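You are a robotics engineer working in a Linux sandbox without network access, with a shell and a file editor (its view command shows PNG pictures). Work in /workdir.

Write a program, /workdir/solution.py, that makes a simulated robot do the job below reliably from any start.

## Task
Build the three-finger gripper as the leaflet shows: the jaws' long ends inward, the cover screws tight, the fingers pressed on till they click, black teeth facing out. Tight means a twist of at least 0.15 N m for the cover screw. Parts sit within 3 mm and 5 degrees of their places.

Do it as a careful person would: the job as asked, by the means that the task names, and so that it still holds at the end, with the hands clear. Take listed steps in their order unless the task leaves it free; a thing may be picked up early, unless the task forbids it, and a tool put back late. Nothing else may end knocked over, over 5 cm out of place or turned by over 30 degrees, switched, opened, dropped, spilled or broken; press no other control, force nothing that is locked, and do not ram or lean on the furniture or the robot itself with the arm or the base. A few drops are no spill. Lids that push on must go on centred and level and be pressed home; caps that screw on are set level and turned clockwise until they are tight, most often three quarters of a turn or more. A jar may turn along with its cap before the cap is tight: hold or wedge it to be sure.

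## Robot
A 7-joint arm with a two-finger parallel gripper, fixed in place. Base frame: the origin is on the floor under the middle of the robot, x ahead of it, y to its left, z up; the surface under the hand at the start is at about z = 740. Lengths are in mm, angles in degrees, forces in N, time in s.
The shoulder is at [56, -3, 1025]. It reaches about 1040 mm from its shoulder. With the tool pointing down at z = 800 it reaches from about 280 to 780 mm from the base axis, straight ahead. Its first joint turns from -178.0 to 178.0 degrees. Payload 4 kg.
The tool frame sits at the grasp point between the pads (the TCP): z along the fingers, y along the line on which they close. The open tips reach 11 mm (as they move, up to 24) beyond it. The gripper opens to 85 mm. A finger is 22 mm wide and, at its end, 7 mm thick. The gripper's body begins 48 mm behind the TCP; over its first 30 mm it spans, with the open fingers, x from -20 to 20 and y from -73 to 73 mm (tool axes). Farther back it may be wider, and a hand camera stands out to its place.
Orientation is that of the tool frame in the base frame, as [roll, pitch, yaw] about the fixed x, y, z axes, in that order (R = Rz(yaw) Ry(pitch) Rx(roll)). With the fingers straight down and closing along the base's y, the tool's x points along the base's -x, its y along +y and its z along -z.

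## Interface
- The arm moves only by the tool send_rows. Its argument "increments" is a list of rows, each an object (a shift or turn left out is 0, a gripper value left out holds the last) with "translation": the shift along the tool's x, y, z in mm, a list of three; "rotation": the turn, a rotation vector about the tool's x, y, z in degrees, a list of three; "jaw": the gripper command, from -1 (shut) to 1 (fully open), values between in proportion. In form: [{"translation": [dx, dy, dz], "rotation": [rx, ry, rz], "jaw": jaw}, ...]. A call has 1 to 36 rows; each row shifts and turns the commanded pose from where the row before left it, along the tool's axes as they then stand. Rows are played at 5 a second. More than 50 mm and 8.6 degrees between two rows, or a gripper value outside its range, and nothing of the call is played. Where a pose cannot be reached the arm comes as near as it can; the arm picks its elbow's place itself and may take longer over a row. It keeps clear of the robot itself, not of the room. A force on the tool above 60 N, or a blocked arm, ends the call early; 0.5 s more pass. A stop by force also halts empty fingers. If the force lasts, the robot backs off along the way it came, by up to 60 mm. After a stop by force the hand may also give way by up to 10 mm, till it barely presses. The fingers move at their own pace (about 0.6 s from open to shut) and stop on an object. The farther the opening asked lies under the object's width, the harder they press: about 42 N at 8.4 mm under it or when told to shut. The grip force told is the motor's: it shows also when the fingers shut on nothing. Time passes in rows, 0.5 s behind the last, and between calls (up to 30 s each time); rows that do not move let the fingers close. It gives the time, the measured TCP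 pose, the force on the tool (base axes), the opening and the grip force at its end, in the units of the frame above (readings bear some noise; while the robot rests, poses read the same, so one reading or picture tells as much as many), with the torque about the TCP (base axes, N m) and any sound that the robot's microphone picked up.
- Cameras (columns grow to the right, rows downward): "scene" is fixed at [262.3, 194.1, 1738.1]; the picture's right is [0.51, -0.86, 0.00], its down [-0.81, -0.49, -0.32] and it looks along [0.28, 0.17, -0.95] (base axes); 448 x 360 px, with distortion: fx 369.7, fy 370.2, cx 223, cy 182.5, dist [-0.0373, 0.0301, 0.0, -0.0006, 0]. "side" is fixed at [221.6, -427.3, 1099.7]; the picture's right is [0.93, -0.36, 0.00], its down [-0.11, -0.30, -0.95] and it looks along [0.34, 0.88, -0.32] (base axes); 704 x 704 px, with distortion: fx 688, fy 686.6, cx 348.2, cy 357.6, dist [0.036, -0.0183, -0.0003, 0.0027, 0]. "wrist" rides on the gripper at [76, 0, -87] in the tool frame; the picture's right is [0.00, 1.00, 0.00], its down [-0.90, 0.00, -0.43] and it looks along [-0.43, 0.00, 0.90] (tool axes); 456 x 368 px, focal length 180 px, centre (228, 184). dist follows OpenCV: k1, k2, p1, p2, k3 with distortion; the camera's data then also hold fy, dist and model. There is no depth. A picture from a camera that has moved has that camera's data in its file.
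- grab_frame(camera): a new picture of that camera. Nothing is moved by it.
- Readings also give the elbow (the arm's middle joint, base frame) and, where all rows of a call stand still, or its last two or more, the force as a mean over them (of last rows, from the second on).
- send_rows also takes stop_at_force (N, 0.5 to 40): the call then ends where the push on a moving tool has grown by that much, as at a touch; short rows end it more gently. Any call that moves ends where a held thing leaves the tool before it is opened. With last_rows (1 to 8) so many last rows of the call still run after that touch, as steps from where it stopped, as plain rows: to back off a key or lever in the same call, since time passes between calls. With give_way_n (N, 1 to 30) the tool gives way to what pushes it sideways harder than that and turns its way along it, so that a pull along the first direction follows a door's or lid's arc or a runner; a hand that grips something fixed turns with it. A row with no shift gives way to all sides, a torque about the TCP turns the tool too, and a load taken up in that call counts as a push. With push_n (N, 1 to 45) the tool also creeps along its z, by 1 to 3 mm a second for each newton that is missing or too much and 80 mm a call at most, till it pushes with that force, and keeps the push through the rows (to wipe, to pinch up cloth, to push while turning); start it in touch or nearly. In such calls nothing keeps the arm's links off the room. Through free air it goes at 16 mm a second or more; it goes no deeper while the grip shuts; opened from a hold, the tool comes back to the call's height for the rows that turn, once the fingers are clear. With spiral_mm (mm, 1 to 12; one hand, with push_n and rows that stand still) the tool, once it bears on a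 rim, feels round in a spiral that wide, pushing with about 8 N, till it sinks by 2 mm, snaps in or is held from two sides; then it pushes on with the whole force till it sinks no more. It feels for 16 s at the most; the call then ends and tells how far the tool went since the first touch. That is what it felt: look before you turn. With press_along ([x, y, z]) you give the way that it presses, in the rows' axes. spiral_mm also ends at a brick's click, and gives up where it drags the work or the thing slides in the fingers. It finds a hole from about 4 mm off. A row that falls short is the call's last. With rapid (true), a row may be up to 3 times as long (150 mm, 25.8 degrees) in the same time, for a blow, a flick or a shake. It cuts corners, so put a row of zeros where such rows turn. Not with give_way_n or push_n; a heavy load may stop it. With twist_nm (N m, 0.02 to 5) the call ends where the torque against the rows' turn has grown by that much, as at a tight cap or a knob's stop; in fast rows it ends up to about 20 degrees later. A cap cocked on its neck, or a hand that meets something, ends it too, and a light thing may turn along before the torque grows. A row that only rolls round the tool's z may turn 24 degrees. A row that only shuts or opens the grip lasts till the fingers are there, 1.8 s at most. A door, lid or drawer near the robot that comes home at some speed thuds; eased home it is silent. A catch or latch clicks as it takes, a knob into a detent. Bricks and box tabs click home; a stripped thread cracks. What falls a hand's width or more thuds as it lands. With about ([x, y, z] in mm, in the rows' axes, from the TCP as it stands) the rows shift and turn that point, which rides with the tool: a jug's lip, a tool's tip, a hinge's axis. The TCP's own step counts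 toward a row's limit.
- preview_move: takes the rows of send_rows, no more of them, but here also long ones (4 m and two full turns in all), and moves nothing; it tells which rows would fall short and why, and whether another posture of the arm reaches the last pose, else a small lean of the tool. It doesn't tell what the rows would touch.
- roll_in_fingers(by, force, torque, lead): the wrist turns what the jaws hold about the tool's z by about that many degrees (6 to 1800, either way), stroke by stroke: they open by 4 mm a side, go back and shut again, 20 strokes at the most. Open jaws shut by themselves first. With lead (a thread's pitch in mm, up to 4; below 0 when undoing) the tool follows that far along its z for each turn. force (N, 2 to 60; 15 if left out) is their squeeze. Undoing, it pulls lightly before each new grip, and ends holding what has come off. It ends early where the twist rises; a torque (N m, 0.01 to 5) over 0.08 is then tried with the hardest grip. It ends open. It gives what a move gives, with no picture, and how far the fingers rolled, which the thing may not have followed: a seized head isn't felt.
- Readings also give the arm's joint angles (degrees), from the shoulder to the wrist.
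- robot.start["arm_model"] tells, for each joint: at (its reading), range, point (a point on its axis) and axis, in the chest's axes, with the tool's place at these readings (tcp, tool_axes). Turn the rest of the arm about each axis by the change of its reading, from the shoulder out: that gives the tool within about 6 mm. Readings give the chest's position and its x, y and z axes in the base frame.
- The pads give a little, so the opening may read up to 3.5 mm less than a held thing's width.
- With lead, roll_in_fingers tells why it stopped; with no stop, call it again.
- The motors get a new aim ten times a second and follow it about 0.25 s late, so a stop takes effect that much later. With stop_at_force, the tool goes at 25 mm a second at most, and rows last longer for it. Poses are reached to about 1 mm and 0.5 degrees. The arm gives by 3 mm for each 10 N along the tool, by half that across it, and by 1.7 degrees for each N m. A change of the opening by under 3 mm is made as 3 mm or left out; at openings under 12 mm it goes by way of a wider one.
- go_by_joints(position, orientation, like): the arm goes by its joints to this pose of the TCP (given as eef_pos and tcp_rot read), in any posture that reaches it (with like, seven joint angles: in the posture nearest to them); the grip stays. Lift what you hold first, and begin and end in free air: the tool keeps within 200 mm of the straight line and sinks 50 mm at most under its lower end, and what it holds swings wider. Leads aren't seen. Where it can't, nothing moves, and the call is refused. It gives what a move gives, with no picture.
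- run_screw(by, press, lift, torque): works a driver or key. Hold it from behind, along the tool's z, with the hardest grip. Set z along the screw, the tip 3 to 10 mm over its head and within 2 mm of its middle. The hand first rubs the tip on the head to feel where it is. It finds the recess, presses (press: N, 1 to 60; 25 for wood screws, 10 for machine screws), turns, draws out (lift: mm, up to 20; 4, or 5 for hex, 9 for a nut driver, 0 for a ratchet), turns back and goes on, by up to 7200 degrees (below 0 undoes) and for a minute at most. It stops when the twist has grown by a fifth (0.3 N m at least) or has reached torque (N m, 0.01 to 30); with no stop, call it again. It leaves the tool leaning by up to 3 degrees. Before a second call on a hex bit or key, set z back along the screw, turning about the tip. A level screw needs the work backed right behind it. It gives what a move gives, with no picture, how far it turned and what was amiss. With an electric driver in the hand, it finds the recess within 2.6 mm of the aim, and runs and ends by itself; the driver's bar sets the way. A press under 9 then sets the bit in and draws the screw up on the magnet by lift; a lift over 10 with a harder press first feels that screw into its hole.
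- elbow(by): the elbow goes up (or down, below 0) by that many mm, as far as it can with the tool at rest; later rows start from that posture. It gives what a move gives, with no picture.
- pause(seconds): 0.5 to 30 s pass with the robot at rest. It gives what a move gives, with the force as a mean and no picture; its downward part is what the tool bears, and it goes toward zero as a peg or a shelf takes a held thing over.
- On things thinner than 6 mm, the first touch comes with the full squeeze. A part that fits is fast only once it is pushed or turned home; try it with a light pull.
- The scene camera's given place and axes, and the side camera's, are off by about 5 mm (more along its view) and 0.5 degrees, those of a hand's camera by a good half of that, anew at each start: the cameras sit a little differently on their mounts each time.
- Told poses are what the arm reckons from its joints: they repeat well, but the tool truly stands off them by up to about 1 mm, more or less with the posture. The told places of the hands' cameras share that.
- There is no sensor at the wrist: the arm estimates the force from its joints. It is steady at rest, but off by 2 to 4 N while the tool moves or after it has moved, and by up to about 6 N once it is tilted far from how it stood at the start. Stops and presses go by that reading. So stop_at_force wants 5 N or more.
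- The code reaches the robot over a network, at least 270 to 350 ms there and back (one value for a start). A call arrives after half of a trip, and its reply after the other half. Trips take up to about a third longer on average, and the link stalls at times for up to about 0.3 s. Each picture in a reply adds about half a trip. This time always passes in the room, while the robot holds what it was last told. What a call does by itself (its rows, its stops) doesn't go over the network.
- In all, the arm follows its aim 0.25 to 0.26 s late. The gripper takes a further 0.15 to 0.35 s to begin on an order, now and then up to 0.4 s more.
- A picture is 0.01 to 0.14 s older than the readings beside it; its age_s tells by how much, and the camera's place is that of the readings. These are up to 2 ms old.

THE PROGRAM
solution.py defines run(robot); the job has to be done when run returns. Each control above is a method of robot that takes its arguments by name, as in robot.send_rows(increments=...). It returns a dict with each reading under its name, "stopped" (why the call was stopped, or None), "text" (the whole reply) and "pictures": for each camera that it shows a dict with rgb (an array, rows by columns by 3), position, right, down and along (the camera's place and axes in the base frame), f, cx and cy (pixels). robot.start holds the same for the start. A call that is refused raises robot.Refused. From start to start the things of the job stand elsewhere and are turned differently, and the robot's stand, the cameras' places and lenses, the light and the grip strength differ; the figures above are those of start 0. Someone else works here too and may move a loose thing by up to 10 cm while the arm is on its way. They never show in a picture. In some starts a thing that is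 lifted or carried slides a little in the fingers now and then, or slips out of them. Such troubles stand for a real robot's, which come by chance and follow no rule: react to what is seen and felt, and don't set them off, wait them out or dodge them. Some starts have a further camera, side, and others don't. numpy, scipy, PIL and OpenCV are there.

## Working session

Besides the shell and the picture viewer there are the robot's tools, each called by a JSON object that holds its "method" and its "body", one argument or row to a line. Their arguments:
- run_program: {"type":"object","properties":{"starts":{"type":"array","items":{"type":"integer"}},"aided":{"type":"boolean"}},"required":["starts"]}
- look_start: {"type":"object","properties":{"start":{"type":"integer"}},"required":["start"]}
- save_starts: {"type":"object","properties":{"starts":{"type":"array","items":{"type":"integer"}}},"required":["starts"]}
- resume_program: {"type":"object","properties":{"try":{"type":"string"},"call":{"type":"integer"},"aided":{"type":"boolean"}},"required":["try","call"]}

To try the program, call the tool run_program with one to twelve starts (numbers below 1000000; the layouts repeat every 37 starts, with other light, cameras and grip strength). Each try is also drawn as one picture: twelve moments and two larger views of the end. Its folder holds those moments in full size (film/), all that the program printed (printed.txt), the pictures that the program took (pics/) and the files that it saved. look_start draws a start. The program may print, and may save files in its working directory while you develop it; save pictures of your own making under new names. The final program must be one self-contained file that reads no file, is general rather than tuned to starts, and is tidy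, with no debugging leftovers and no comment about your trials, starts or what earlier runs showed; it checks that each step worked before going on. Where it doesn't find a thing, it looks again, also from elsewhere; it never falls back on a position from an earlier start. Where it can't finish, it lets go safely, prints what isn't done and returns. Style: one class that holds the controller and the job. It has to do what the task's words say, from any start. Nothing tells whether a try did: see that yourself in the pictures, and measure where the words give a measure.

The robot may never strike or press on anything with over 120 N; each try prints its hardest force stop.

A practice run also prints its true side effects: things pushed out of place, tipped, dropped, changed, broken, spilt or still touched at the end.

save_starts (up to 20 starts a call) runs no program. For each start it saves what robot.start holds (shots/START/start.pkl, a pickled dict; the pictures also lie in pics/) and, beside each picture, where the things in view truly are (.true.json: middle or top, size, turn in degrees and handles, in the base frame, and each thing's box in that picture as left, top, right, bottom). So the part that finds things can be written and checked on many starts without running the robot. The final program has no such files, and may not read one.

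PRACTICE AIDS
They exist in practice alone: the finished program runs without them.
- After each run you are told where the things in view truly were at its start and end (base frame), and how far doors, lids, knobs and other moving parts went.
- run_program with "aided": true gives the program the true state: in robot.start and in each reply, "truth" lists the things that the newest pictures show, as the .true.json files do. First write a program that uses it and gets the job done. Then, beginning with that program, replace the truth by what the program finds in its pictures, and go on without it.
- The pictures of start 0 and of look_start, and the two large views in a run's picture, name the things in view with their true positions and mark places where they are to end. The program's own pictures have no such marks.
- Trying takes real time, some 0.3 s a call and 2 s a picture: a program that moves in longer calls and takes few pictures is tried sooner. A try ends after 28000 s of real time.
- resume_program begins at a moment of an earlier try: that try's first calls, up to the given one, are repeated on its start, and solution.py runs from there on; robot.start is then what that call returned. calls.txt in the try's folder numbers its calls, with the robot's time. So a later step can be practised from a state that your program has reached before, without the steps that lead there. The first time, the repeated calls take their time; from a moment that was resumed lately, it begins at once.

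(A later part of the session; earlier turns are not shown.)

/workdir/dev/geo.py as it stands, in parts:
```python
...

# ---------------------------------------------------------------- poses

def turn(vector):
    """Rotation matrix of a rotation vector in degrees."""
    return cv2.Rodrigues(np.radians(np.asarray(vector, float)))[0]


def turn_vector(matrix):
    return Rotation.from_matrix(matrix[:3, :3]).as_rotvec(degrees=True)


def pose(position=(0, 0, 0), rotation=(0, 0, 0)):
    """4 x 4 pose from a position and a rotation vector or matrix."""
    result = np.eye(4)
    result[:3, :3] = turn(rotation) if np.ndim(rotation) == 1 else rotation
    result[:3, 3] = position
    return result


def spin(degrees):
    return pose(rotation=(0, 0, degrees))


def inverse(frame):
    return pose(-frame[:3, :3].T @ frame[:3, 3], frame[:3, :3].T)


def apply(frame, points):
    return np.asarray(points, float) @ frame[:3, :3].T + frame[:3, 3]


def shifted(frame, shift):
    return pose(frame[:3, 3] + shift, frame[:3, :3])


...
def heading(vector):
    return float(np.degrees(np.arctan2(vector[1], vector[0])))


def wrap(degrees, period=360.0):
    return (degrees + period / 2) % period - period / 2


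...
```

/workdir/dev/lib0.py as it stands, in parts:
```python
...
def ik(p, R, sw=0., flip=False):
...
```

View /workdir/view/a.png

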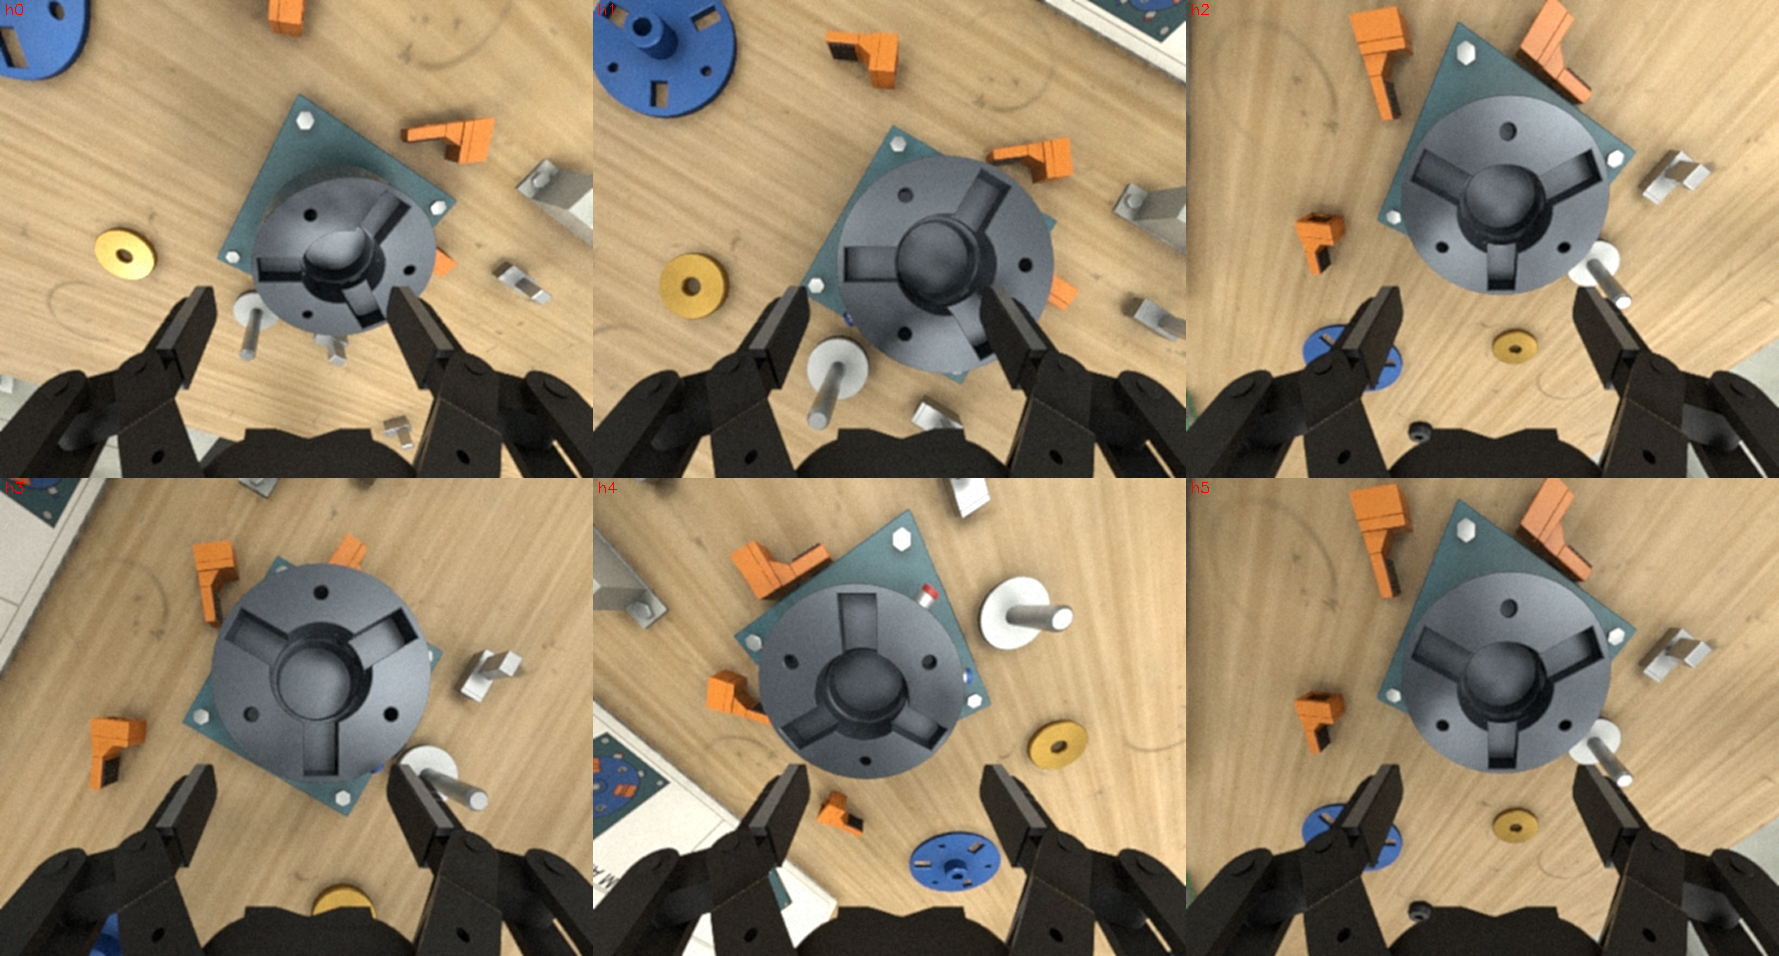

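```bash
mkdir -p /workdir/src; cd /workdir; python3 - <<'E'
s=open('dev/geo.py').read()
open('src/10_geo.py','w').write(s[s.index('# ---------------------------------------------------------------- poses'):])
E
cat > src/00_head.py <<'E'
"""Builds the three-finger gripper from the parts on the bench."""
from types import SimpleNamespace as Record

import cv2
import numpy as np
from scipy import ndimage
from scipy.spatial.transform import Rotation
E
cat > src/20_arm.py <<'E'
# ---------------------------------------------------------------- the arm

SHOULDER = np.array([60.0, 0.0, 1024.7])
UPPER_ARM, FOREARM, HAND = 420.8, 314.3, 309.6
JOINT_LOW = np.array([-165, -115, -165, 16, -165, -108, -160])
JOINT_HIGH = np.array([165, 115, 165, 138, 165, 108, 160])
TOOL_DOWN = np.diag([1.0, -1.0, -1.0])
WIDEST = 85.0


def tool_pose(position, side, lean=0.0, roll=0.0):
    """The tool pointing down, its camera toward the heading side; a lean swings the camera up."""
    return pose(position, turn((0, 0, side)) @ turn((0, -lean, 0)) @ turn((roll, 0, 0)) @ TOOL_DOWN)


def polar(tool):
    """A tool pose as azimuth, radius, height, twist against the azimuth, lean and roll."""
    side, pitch, roll = Rotation.from_matrix(tool[:3, :3] @ TOOL_DOWN).as_euler('ZYX', degrees=True)
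    azimuth = heading(tool[:3, 3])
    return np.array([azimuth, np.hypot(*tool[:2, 3]), tool[2, 3], wrap(side - azimuth), -pitch, roll])


def from_polar(azimuth, radius, height, twist, lean=0.0, roll=0.0):
    return tool_pose(apply(spin(azimuth), (radius, 0, height)), azimuth + twist, lean, roll)


def path(start, end, stride, swing=8.0):
    """Poses from start to end that go round the base and never wind the last joint past its stop."""
    first, last = polar(start), polar(end)
    change = last - first
    length = np.linalg.norm([np.radians(change[0]) * max(first[1], last[1]), change[1], change[2]])
    angle = abs(change[0] + change[3]) + abs(change[4]) + abs(change[5])
    count = int(max(1, np.ceil(length / stride - 1e-6), np.ceil(angle / swing)))
    return [from_polar(*(first + change * step / count)) for step in range(1, count + 1)]


def rows_through(start, poses):
    steps = [inverse(before) @ after for before, after in zip([start, *poses], poses)]
    return [{'translation': step[:3, 3].tolist(), 'rotation': turn_vector(step).tolist()} for step in steps]


def joints_for(tool):
    """Joint angles with the elbow on top, or None beyond reach."""
    reach = tool[:3, 3] - HAND * tool[:3, 2] - SHOULDER
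    span = np.linalg.norm(reach)
    if not UPPER_ARM - FOREARM < span < UPPER_ARM + FOREARM:
        return None
    elbow = np.degrees(np.arccos((span ** 2 - UPPER_ARM ** 2 - FOREARM ** 2) / (2 * UPPER_ARM * FOREARM)))
    shoulder = np.degrees(np.arccos(reach[2] / span)
                          - np.arccos((span ** 2 + UPPER_ARM ** 2 - FOREARM ** 2) / (2 * span * UPPER_ARM)))
    wrist = (turn((0, 0, heading(reach))) @ turn((0, shoulder + elbow, 0))).T @ tool[:3, :3] * (-1, -1, 1)
    first = wrap(heading(wrist[:, 2]), 180)
    wrist = turn((0, 0, -first)) @ wrist
    bend = np.degrees(np.arctan2(wrist[0, 2], wrist[2, 2]))
    return np.array([heading(reach), shoulder, 0, elbow, -first, bend, -heading(wrist[1, 1::-1])])


def strain(tool):
    """How awkward a pose is for the arm; infinite where it is beyond the joints."""
    joints = joints_for(tool)
    if joints is None or (joints < JOINT_LOW).any() or (joints > JOINT_HIGH).any() or abs(polar(tool)[3]) > 160:
        return np.inf
    return (max(0, 45 - joints[3]) / 15) ** 2 + (max(0, 25 - joints[5]) / 20) ** 2 + (joints[6] / 110) ** 4


def tip_length(opening):
    """How far the finger tips stand out beyond the tool's origin."""
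    return np.sqrt(57.15 ** 2 - (opening / 2 - 6.5) ** 2) - 33.3
E
cat > dev/build.py <<'E'
import sys, glob
parts = sorted(glob.glob('/workdir/src/*.py'))
text = '\n\n'.join(open(p).read().rstrip('\n') + '\n' for p in parts)
open('/workdir/dev/sol.py', 'w').write(text)
for tail in sys.argv[1:]: text += '\n\n' + open(tail).read()
open('/workdir/solution.py', 'w').write(text)
print(text.count('\n'), 'lines')
E
cat > dev/collect.py <<'E'
import pickle
def reading(r): return pose(r['eef_pos'], Rotation.from_euler('xyz', r['tcp_rot'], degrees=True).as_matrix())
def run(robot):
    S = Record(aim=reading(robot.start), last=robot.start, truth={}, n=0)
    rng = np.random.default_rng(int(abs(robot.start['eef_pos'][0]) * 10))
    def go(goal, stride=45, jaw=None, still=2, **kw):
        rows = rows_through(S.aim, path(S.aim, goal, stride)) + [{}] * still
        if jaw is not None: rows[0]['jaw'] = jaw / 42.5 - 1
        for i in range(0, len(rows), 36):
            S.last = robot.send_rows(increments=rows[i:i + 36], **kw)
            if S.last['stopped']: print('STOP', S.last['stopped']); break
        got = reading(S.last); S.aim = goal
        if S.last['stopped'] or np.linalg.norm(got[:3, 3] - goal[:3, 3]) > 3: print('short', (got[:3, 3] - goal[:3, 3]).round(1)); S.aim = got
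    def elbow():
        q = np.array(S.last['joint angles']); want = joints_for(S.aim)
        if want is not None and abs(q[2]) > 25:
            t = S.last['t']; S.last = robot.elbow(by=300)
            print('elbow', q.round(), '->', np.round(S.last['joint angles']), 'want', want.round(), 'dt', round(S.last['t'] - t, 1), S.last['stopped'], (reading(S.last)[:3, 3] - S.aim[:3, 3]).round(1))
    def snap(name):
        g = robot.grab_frame(camera='wrist')
        pickle.dump({'pic': g['pictures']['wrist'], 'truth': g.get('truth'), 'pos': S.last['eef_pos'], 'rot': S.last['tcp_rot'], 'w': S.last['grip_width'], 'q': S.last['joint angles']}, open(f'{S.n:02d}_{name}.pkl', 'wb')); S.n += 1
        for t in g['truth']:
            key = next((k for k, o in S.truth.items() if o['name'] == t['name'] and np.linalg.norm(np.subtract(o['centre'], t['centre'])) < 5), len(S.truth))
            S.truth[key] = t
    sc = robot.start['pictures']['scene']; p, d = np.array(sc['position']), np.array(sc['along'])
    mid = p + d * (740 - p[2]) / d[2]; az = heading(mid); print('mid', mid.round(), az)
    way = 1 if heading(S.aim[:3, 3]) < az else -1
    for i, a in enumerate(az + way * np.array([-50, -25, 0, 25, 50])):
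        goal = from_polar(a, 530, 1050, 0, 10)
        if i == 0:
            try: S.last = robot.go_by_joints(position=goal[:3, 3].tolist(), orientation=Rotation.from_matrix(goal[:3, :3]).as_euler('xyz', degrees=True).tolist(), like=joints_for(goal).tolist()); S.aim = goal
            except robot.Refused as e: print('refused', e)
            print('first', S.last['t'], S.last['joint angles'], joints_for(goal).round())
        go(goal); elbow(); snap('survey')
    T = list(S.truth.values())
    key = np.array([t for t in T if 'key' in t['name']][0]['centre']); m = np.mean([t['centre'] for t in T if 'screw' in t['name']], 0)
    a = heading(m - key) - 90; H = pose(m * (1, 1, 0) + (0, 0, 740), (0, 0, a)) @ pose((-125, 194, 0)); print('H', H[:3, 3], a, len(T))
    pickle.dump(H, open('H.npy', 'wb'))
    def view(point, dist, twist, lean):
        t = tool_pose((0, 0, 0), heading(point) + twist, lean)
        return shifted(t, point - apply(t, np.array([76, 0, -87]) + dist * np.array([-0.43, 0, 0.903])))
    top = apply(H, (0, 0, 60))
    for tw, le, di in ((-100, 0, 190), (-35, 25, 230), (35, -10, 185), (100, 15, 195)):
        go(view(top, di, tw * way * -1, le)); elbow(); go(S.aim, still=1); snap('housing')
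    spot = apply(H @ spin(155), (46, 0, 72 + 24))
    go(tool_pose(spot + (0, 0, 40), heading(spot)), jaw=0); go(tool_pose(spot + (0, 0, 7), heading(spot)), still=2); snap('touch')
    go(tool_pose(spot - (0, 0, 6), heading(spot)), stride=1, still=0, stop_at_force=6); print('touch', S.last['eef_pos'][2] - 24 - 72, S.last['ft_force'])
    pickle.dump(S.last['eef_pos'], open('touch.npy', 'wb'))
    go(shifted(S.aim, (0, 0, 70)))
    for k in sorted(S.truth, key=lambda k: heading(S.truth[k]['centre'])):
        t = S.truth[k]
        if any(n in t['name'] for n in ('leaflet', 'key')) or ('screw' in t['name'] and rng.random() < 0.6): continue
        c = np.array(t['centre']); near = min(np.linalg.norm((c - H[:3, 3])[:2]), np.linalg.norm((c - key)[:2]))
        h = 860 if near < 140 else 815 if 'piston' not in t['name'] and 'screw' not in t['name'] else 840
        c[2] = 750
        for n in range(40):
            tw = rng.uniform(-110, 110) * 0.9 ** n; le = rng.choice([0, 0, 15]) if n < 3 else min(n * 2, 25)
            g = tool_pose((0, 0, 0), heading(c) + tw, le); g = shifted(g, np.array([*c[:2], h]) - 20 * g[:3, 2])
            if strain(g) < 3 and strain(shifted(g, (0, 0, 885 - h))) < 9: break
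        go(shifted(g, (0, 0, 885 - g[2, 3] + 5)), jaw=rng.choice([25, 45, 65, 85]), still=0); elbow(); go(g); snap(t['name'].split()[-1])
        go(shifted(S.aim, (0, 0, 890 - S.aim[2, 3])), still=0)
    print('end', S.last['t'])
E
python3 dev/build.py dev/collect.py; cd dev; python3 - <<'E'
from sol import *
import lib0
for a in [(20,600,800,30,10),(-30,500,900,-120,-20),(10,450,780,90,48),(0,560,900,10,40)]:
    t=from_polar(*a); print(polar(t).round(1), joints_for(t).round(1), lib0.ik(t[:3,3],t[:3,:3]).round(1), strain(t))
print([tip_length(w).round(1) for w in (85,55,14,0)])
E
```

```text
314 lines
[ 20. 600. 800.  30.  10.  -0.] [19.3 42.4  0.  94.8 -9.  34.5 37.8] [19.3 42.4  0.  94.8 -9.  34.5 37.8] 0.013941157359388803
[ -30.  500.  900. -120.  -20.    0.] [-47.1  25.7   0.  107.  -27.5  46.1 -83.8] [-47.1  25.7   0.  107.  -27.5  46.1 -83.8] 0.336903140356205
[ 10. 450. 780.  90.  48.  -0.] [-19.3  52.6   0.  106.1 -48.1  60.6 158.7] [-19.3  52.6   0.  106.1 -48.1  60.6 158.7] 4.334388979194399
[  0. 560. 900.  10.  40.   0.] [ -6.5  22.1   0.  129.9  44.7 -15.  -31. ] [  -6.5   22.1    0.   129.9 -135.3   15.   149. ] 4.010081309841436
[np.float64(11.1), np.float64(19.9), np.float64(23.8), np.float64(23.5)]
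```

{"method": "run_program", "body": {
  "starts": [1,25,28],
  "aided": true
}}

```text
start 1: the program ran to its end; ended at 148 s after 87 calls; force stops 0; side effects: none; picture: runs/013_start1/film.png
truly, at the start (base frame, mm): gripper piston middle [416.0, 384.0, 772.0], turned 8.0 degrees; bronze gland ring middle [404.0, 157.0, 744.0], turned 166.0 degrees; wedge cone middle [552.0, 338.0, 747.0], turned 170.0 degrees; gripper cover middle [668.0, 466.0, 750.0], turned -85.0 degrees; base jaw middle [797.0, -142.0, 757.0], turned 17.0 degrees; base jaw middle [601.0, -189.0, 757.0], turned -180.0 degrees; base jaw middle [437.0, 72.0, 757.0], turned -71.0 degrees; gripper finger middle [513.0, 11.0, 750.0], turned 110.0 degrees; cover screw middle [700.0, -58.0, 773.0], turned -90.0 degrees; gripper finger middle [689.0, 36.0, 750.0], turned -79.0 degrees; cover screw middle [700.0, -94.0, 773.0], turned -90.0 degrees; gripper finger middle [666.0, 158.0, 750.0], turned -152.0 degrees; cover screw middle [700.0, -130.0, 773.0], turned -90.0 degrees
truly, at the end (base frame, mm): gripper piston middle [416.0, 384.0, 772.0], turned 8.0 degrees; bronze gland ring middle [404.0, 157.0, 744.0], turned 166.0 degrees; wedge cone middle [552.0, 338.0, 747.0], turned 170.0 degrees; gripper cover middle [668.0, 466.0, 750.0], turned -85.0 degrees; base jaw middle [797.0, -142.0, 757.0], turned 17.0 degrees; base jaw middle [601.0, -189.0, 757.0], turned -180.0 degrees; base jaw middle [437.0, 72.0, 757.0], turned -71.0 degrees; gripper finger middle [513.0, 11.0, 750.0], turned 110.0 degrees; cover screw middle [700.0, -58.0, 773.0], turned -90.0 degrees; gripper finger middle [689.0, 36.0, 750.0], turned -79.0 degrees; cover screw middle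 [700.0, -94.0, 773.0], turned -90.0 degrees; gripper finger middle [666.0, 158.0, 750.0], turned -152.0 degrees; cover screw middle [700.0, -130.0, 773.0], turned -90.0 degrees
mid [539. 244. 740.] 24.373283809532065
first 7.5 [80.7, 21.7, -1.0, 79.5, 1.7, 68.9, -7.7] [82. 22.  0. 80.  1. 69. -8.]
elbow [20. 16. 28. 90. -9. 66.  9.] -> [20. 16. 28. 90. -9. 66.  9.] want [-1. 15.  0. 89. -0. 66.  0.] dt 1.1 None [-0.4  0.4 -0.7]
elbow [ -1.  18.  39.  88. -14.  68.  17.] -> [-17.  16.  17.  88.  -6.  67.   9.] want [-29.  16.   0.  87.  -1.  66.   4.] dt 1.9 None [ 0.1  0.1 -1.2]
H [575. 100. 740.] 0.0 15
elbow [ 25.  39.  25.  85. -18.  60. -86.] -> [ 20.  38.  16.  85. -12.  59. -91.] want [  10.   37.    0.   84.   -0.   58. -101.] dt 1.5 None [ 0.   0.3 -1.2]
elbow [-22.  49. -45.  78.  19.  66.  90.] -> [ -6.  42. -12.  79.  -7.  65. 110.] want [  1.  41.   0.  79. -16.  66. 116.] dt 2.3 None [-0.6  0.7 -1.1]
STOP stopped in row 11: the force on the tool changed by as much as was asked; the commanded pose now lies on the row's line, as far along as the tool got
short [0.3 0.7 5.8]
touch 739.8 [1.0, 1.2, -0.5]
elbow [ -4.  45.  29.  73. -22.  68.  11.] -> [ -7.  44.  24.  72. -18.  67.   8.] want [-19.  43.   0.  72.  -0.  65.  -4.] dt 1.4 None [-1.3  0.4  0. ]
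elbow [ 13.  56.  43.  58. -22.  70. -60.] -> [  3.  52.  17.  58.   1.  67. -73.] want [ -4.  51.   0.  57.  16.  69. -81.] dt 2.1 None [-1.6 -1.4 -0.1]
elbow [  9.  49. -53.  84.  26.  60.  67.] -> [ 25.  40. -22.  85.  -2.  57.  88.] want [ 38.  37.   0.  86. -18.  59. 101.] dt 2.3 None [ 0.1 -0.3 -0.5]
end 148.2

start 25: the program ran to its end; ended at 143 s after 83 calls; force stops 0; side effects: none; picture: runs/013_start25/film.png
truly, at the start (base frame, mm): gripper piston middle [675.0, -270.0, 772.0], turned 158.0 degrees; bronze gland ring middle [602.0, -208.0, 744.0], turned -126.0 degrees; wedge cone middle [473.0, -225.0, 747.0], turned -49.0 degrees; gripper cover middle [761.0, -118.0, 750.0], turned -27.0 degrees; base jaw middle [371.0, -473.0, 757.0], turned 162.0 degrees; base jaw middle [385.0, -383.0, 757.0], turned 155.0 degrees; base jaw middle [227.0, -300.0, 757.0], turned 87.0 degrees; gripper finger middle [280.0, -404.0, 750.0], turned 35.0 degrees; cover screw middle [525.0, -536.0, 773.0], turned -135.0 degrees; gripper finger middle [454.0, -409.0, 750.0], turned 136.0 degrees; cover screw middle [499.0, -562.0, 773.0], turned -135.0 degrees; gripper finger middle [601.0, -477.0, 750.0], turned -138.0 degrees; cover screw middle [474.0, -587.0, 773.0], turned -135.0 degrees
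truly, at the end (base frame, mm): gripper piston middle [675.0, -270.0, 772.0], turned 158.0 degrees; bronze gland ring middle [602.0, -208.0, 744.0], turned -126.0 degrees; wedge cone middle [473.0, -225.0, 747.0], turned -49.0 degrees; gripper cover middle [761.0, -118.0, 750.0], turned -27.0 degrees; base jaw middle [371.0, -473.0, 757.0], turned 162.0 degrees; base jaw middle [385.0, -383.0, 757.0], turned 155.0 degrees; base jaw middle [227.0, -300.0, 757.0], turned 87.0 degrees; gripper finger middle [280.0, -404.0, 750.0], turned 35.0 degrees; cover screw middle [525.0, -536.0, 773.0], turned -135.0 degrees; gripper finger middle [454.0, -409.0, 750.0], turned 136.0 degrees; cover screw middle [499.0, -562.0, 773.0], turned -135.0 degrees; gripper finger middle [601.0, -477.0, 750.0], turned -138.0 degrees; cover screw middle [474.0, -587.0, 773.0], turned -135.0 degrees; gripper leaflet middle [815.0, -524.0, 873.0], turned -132.0 degrees; notebook middle [1156.0, -166.0, 746.0], turned -125.0 degrees
mid [ 575. -128.  740.] -12.551413628737976
first 8.9 [41.4, 17.3, -1.0, 85.8, 1.1, 67.1, -4.9] [42. 17.  0. 86.  1. 67. -5.]
elbow [-20.  18.  32.  87. -13.  68.  16.] -> [-20.  18.  32.  87. -13.  68.  16.] want [-42.  17.   0.  86.  -1.  67.   5.] dt 1.0 None [-0.2  0.2 -1. ]
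elbow [-42.  23.  42.  83. -20.  71.  23.] -> [-51.  21.  27.  83. -13.  69.  17.] want [-69.  20.   0.  82.  -1.  68.   7.] dt 1.6 None [ 0.5  0.2 -1.3]
H [ 548.12370124 -336.09960347  740.        ] -44.99999999999997 14
elbow [-18.  49.  36.  68. -28.  71. -78.] -> [-26.  47.  19.  68. -15.  68. -86.] want [-35.  46.   0.  67.  -0.  67. -96.] dt 1.6 None [ 0.3  0.6 -1.1]
elbow [-58.  56. -37.  58.  16.  77.  98.] -> [-48.  51. -11.  59.  -6.  76. 111.] want [-43.  51.   0.  59. -14.  77. 116.] dt 2.0 None [ 0.3  1.  -0.7]
STOP stopped in row 11: the force on the tool changed by as much as was asked; the commanded pose now lies on the row's line, as far along as the tool got
short [0.4 0.6 5.6]
touch 739.6 [-0.5, -0.4, 0.5]
elbow [-14.  43.  61.  99. -26.  57. -68.] -> [-31.  33.  30.  98.  -1.  53. -91.] want [ -51.   31.    0.   97.   18.   55. -109.] dt 2.1 None [-0.1 -0.4 -0.1]
elbow [-21.  47.  34.  72. -10.  68. -90.] -> [ -33.   45.    9.   71.    9.   68. -103.] want [ -38.   45.    0.   71.   16.   68. -108.] dt 1.9 None [-0.2 -0.3 -0.1]
elbow [-52.  36. -36.  94.  24.  57.  13.] -> [-40.  32. -16.  94.  10.  55.  25.] want [-29.  31.   0.  95.  -0.  54.  33.] dt 1.7 None [ 0.  -0.5  0.6]
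end 142.4

start 28: the program ran to its end; ended at 131 s after 74 calls; force stops 0; side effects: none; picture: runs/013_start28/film.png
truly, at the start (base frame, mm): gripper piston middle [356.0, 429.0, 772.0], turned 35.0 degrees; bronze gland ring middle [448.0, 318.0, 744.0], turned 90.0 degrees; wedge cone middle [506.0, 435.0, 747.0], turned 48.0 degrees; gripper cover middle [673.0, 411.0, 750.0], turned -55.0 degrees; base jaw middle [632.0, 15.0, 757.0], turned 164.0 degrees; base jaw middle [556.0, -202.0, 757.0], turned -83.0 degrees; base jaw middle [688.0, 135.0, 757.0], turned 102.0 degrees; gripper finger middle [689.0, 243.0, 750.0], turned 14.0 degrees; cover screw middle [700.0, 42.0, 773.0], turned -90.0 degrees; gripper finger middle [737.0, 144.0, 750.0], turned -173.0 degrees; cover screw middle [700.0, 6.0, 773.0], turned -90.0 degrees; gripper finger middle [372.0, -59.0, 750.0], turned -112.0 degrees; cover screw middle [700.0, -30.0, 773.0], turned -90.0 degrees; yellow t-handle hex key middle [700.0, -92.0, 800.0], turned -180.0 degrees
truly, at the end (base frame, mm): gripper piston middle [356.0, 429.0, 772.0], turned 35.0 degrees; bronze gland ring middle [448.0, 318.0, 744.0], turned 90.0 degrees; wedge cone middle [506.0, 435.0, 747.0], turned 48.0 degrees; gripper cover middle [673.0, 411.0, 750.0], turned -55.0 degrees; base jaw middle [632.0, 15.0, 757.0], turned 164.0 degrees; base jaw middle [556.0, -202.0, 757.0], turned -83.0 degrees; base jaw middle [688.0, 135.0, 757.0], turned 102.0 degrees; gripper finger middle [689.0, 243.0, 750.0], turned 14.0 degrees; cover screw middle [700.0, 42.0, 773.0], turned -90.0 degrees; gripper finger middle [737.0, 144.0, 750.0], turned -173.0 degrees; cover screw middle [700.0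, 6.0, 773.0], turned -90.0 degrees; gripper finger middle [372.0, -59.0, 750.0], turned -112.0 degrees; cover screw middle [700.0, -30.0, 773.0], turned -90.0 degrees
mid [502. 119. 740.] 13.37393303242615
first 7.5 [-43.1, 17.2, -1.7, 86.1, -0.6, 66.8, 5.1] [-41.  17.   0.  86.  -1.  67.   5.]
elbow [ 20.  20. -32.  85.  14.  68. -16.] -> [ 34.  18. -13.  86.   6.  67.  -9.] want [43. 17.  0. 86.  1. 67. -5.] dt 1.7 None [ 0.1 -0.2 -1.5]
H [575. 200. 740.] 0.0 15
elbow [  6.  45. -29.  77.  22.  64.  81.] -> [18. 41. -6. 77.  4. 62. 94.] want [22. 41.  0. 78. -0. 62. 97.] dt 1.8 None [ 0.3 -0.4 -1.2]
elbow [ 29.  51.  27.  63. -25.  80. -19.] -> [ 26.  50.  20.  63. -20.  79. -22.] want [ 17.  49.   0.  62.  -6.  77. -31.] dt 1.3 None [ 0.9 -0.3 -0.6]
elbow [ 52.  50.  44.  72. -19.  72. -93.] -> [  41.   46.   21.   71.   -1.   69. -106.] want [  31.   45.    0.   71.   15.   71. -117.] dt 1.8 None [ 0.7 -0.9 -0.7]
STOP stopped in row 11: the force on the tool changed by as much as was asked; the commanded pose now lies on the row's line, as far along as the tool got
short [ 0.3 -0.3  5.6]
touch 739.6 [-0.2, 1.0, 1.8]
elbow [  7.  45. -42.  84.  15.  63.  91.] -> [ 18.  40. -20.  84.  -2.  61. 105.] want [ 30.  38.   0.  85. -16.  63. 116.] dt 1.9 None [ 1.2 -0.5 -0.4]
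elbow [ 58.  52.  34.  58. -27.  76. -70.] -> [ 48.  50.  10.  58.  -8.  73. -81.] want [ 44.  50.   0.  57.  -0.  73. -85.] dt 1.8 None [ 0.9 -0.2  0.1]
end 131.0
```

```bash
cd /workdir; ls runs; for d in runs/01[3-5]*; do cut -c1-220 $d/printed.txt; done
```

```text
002_start1
004_start0
005_start0
006_start0
007_start0
008_start0
009_start19
010_start19
011_start0
012_start0
013_start1
013_start25
013_start28
mid [539. 244. 740.] 24.373283809532065
first 7.5 [80.7, 21.7, -1.0, 79.5, 1.7, 68.9, -7.7] [82. 22.  0. 80.  1. 69. -8.]
elbow [20. 16. 28. 90. -9. 66.  9.] -> [20. 16. 28. 90. -9. 66.  9.] want [-1. 15.  0. 89. -0. 66.  0.] dt 1.1 None [-0.4  0.4 -0.7]
elbow [ -1.  18.  39.  88. -14.  68.  17.] -> [-17.  16.  17.  88.  -6.  67.   9.] want [-29.  16.   0.  87.  -1.  66.   4.] dt 1.9 None [ 0.1  0.1 -1.2]
H [575. 100. 740.] 0.0 15
elbow [ 25.  39.  25.  85. -18.  60. -86.] -> [ 20.  38.  16.  85. -12.  59. -91.] want [  10.   37.    0.   84.   -0.   58. -101.] dt 1.5 None [ 0.   0.3 -1.2]
elbow [-22.  49. -45.  78.  19.  66.  90.] -> [ -6.  42. -12.  79.  -7.  65. 110.] want [  1.  41.   0.  79. -16.  66. 116.] dt 2.3 None [-0.6  0.7 -1.1]
STOP stopped in row 11: the force on the tool changed by as much as was asked; the commanded pose now lies on the row's line, as far along as the tool got
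short [0.3 0.7 5.8]
touch 739.8 [1.0, 1.2, -0.5]
elbow [ -4.  45.  29.  73. -22.  68.  11.] -> [ -7.  44.  24.  72. -18.  67.   8.] want [-19.  43.   0.  72.  -0.  65.  -4.] dt 1.4 None [-1.3  0.4  0. ]
elbow [ 13.  56.  43.  58. -22.  70. -60.] -> [  3.  52.  17.  58.   1.  67. -73.] want [ -4.  51.   0.  57.  16.  69. -81.] dt 2.1 None [-1.6 -1.4 -0.1]
elbow [  9.  49. -53.  84.  26.  60.  67.] -> [ 25.  40. -22.  85.  -2.  57.  88.] want [ 38.  37.   0.  86. -18.  59. 101.] dt 2.3 None [ 0.1 -0.3 -0.5]
end 148.2
mid [ 575. -128.  740.] -12.551413628737976
first 8.9 [41.4, 17.3, -1.0, 85.8, 1.1, 67.1, -4.9] [42. 17.  0. 86.  1. 67. -5.]
elbow [-20.  18.  32.  87. -13.  68.  16.] -> [-20.  18.  32.  87. -13.  68.  16.] want [-42.  17.   0.  86.  -1.  67.   5.] dt 1.0 None [-0.2  0.2 -1. ]
elbow [-42.  23.  42.  83. -20.  71.  23.] -> [-51.  21.  27.  83. -13.  69.  17.] want [-69.  20.   0.  82.  -1.  68.   7.] dt 1.6 None [ 0.5  0.2 -1.3]
H [ 548.12370124 -336.09960347  740.        ] -44.99999999999997 14
elbow [-18.  49.  36.  68. -28.  71. -78.] -> [-26.  47.  19.  68. -15.  68. -86.] want [-35.  46.   0.  67.  -0.  67. -96.] dt 1.6 None [ 0.3  0.6 -1.1]
elbow [-58.  56. -37.  58.  16.  77.  98.] -> [-48.  51. -11.  59.  -6.  76. 111.] want [-43.  51.   0.  59. -14.  77. 116.] dt 2.0 None [ 0.3  1.  -0.7]
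STOP stopped in row 11: the force on the tool changed by as much as was asked; the commanded pose now lies on the row's line, as far along as the tool got
short [0.4 0.6 5.6]
touch 739.6 [-0.5, -0.4, 0.5]
elbow [-14.  43.  61.  99. -26.  57. -68.] -> [-31.  33.  30.  98.  -1.  53. -91.] want [ -51.   31.    0.   97.   18.   55. -109.] dt 2.1 None [-0.1 -0.4 -0.1]
elbow [-21.  47.  34.  72. -10.  68. -90.] -> [ -33.   45.    9.   71.    9.   68. -103.] want [ -38.   45.    0.   71.   16.   68. -108.] dt 1.9 None [-0.2 -0.3 -0.1]
elbow [-52.  36. -36.  94.  24.  57.  13.] -> [-40.  32. -16.  94.  10.  55.  25.] want [-29.  31.   0.  95.  -0.  54.  33.] dt 1.7 None [ 0.  -0.5  0.6]
end 142.4
mid [502. 119. 740.] 13.37393303242615
first 7.5 [-43.1, 17.2, -1.7, 86.1, -0.6, 66.8, 5.1] [-41.  17.   0.  86.  -1.  67.   5.]
elbow [ 20.  20. -32.  85.  14.  68. -16.] -> [ 34.  18. -13.  86.   6.  67.  -9.] want [43. 17.  0. 86.  1. 67. -5.] dt 1.7 None [ 0.1 -0.2 -1.5]
H [575. 200. 740.] 0.0 15
elbow [  6.  45. -29.  77.  22.  64.  81.] -> [18. 41. -6. 77.  4. 62. 94.] want [22. 41.  0. 78. -0. 62. 97.] dt 1.8 None [ 0.3 -0.4 -1.2]
elbow [ 29.  51.  27.  63. -25.  80. -19.] -> [ 26.  50.  20.  63. -20.  79. -22.] want [ 17.  49.   0.  62.  -6.  77. -31.] dt 1.3 None [ 0.9 -0.3 -0.6]
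elbow [ 52.  50.  44.  72. -19.  72. -93.] -> [  41.   46.   21.   71.   -1.   69. -106.] want [  31.   45.    0.   71.   15.   71. -117.] dt 1.8 None [ 0.7 -0.9 -0.7]
STOP stopped in row 11: the force on the tool changed by as much as was asked; the commanded pose now lies on the row's line, as far along as the tool got
short [ 0.3 -0.3  5.6]
touch 739.6 [-0.2, 1.0, 1.8]
elbow [  7.  45. -42.  84.  15.  63.  91.] -> [ 18.  40. -20.  84.  -2.  61. 105.] want [ 30.  38.   0.  85. -16.  63. 116.] dt 1.9 None [ 1.2 -0.5 -0.4]
elbow [ 58.  52.  34.  58. -27.  76. -70.] -> [ 48.  50.  10.  58.  -8.  73. -81.] want [ 44.  50.   0.  57.  -0.  73. -85.] dt 1.8 None [ 0.9 -0.2  0.1]
end 131.0
```

```bash
cd /workdir; sed -i '1a _log = open("log.txt", "w")\ndef print(*a): _log.write(" ".join(map(str, a)) + "\\n"); _log.flush()' dev/collect.py; python3 dev/build.py dev/collect.py
```

```text
316 lines
```

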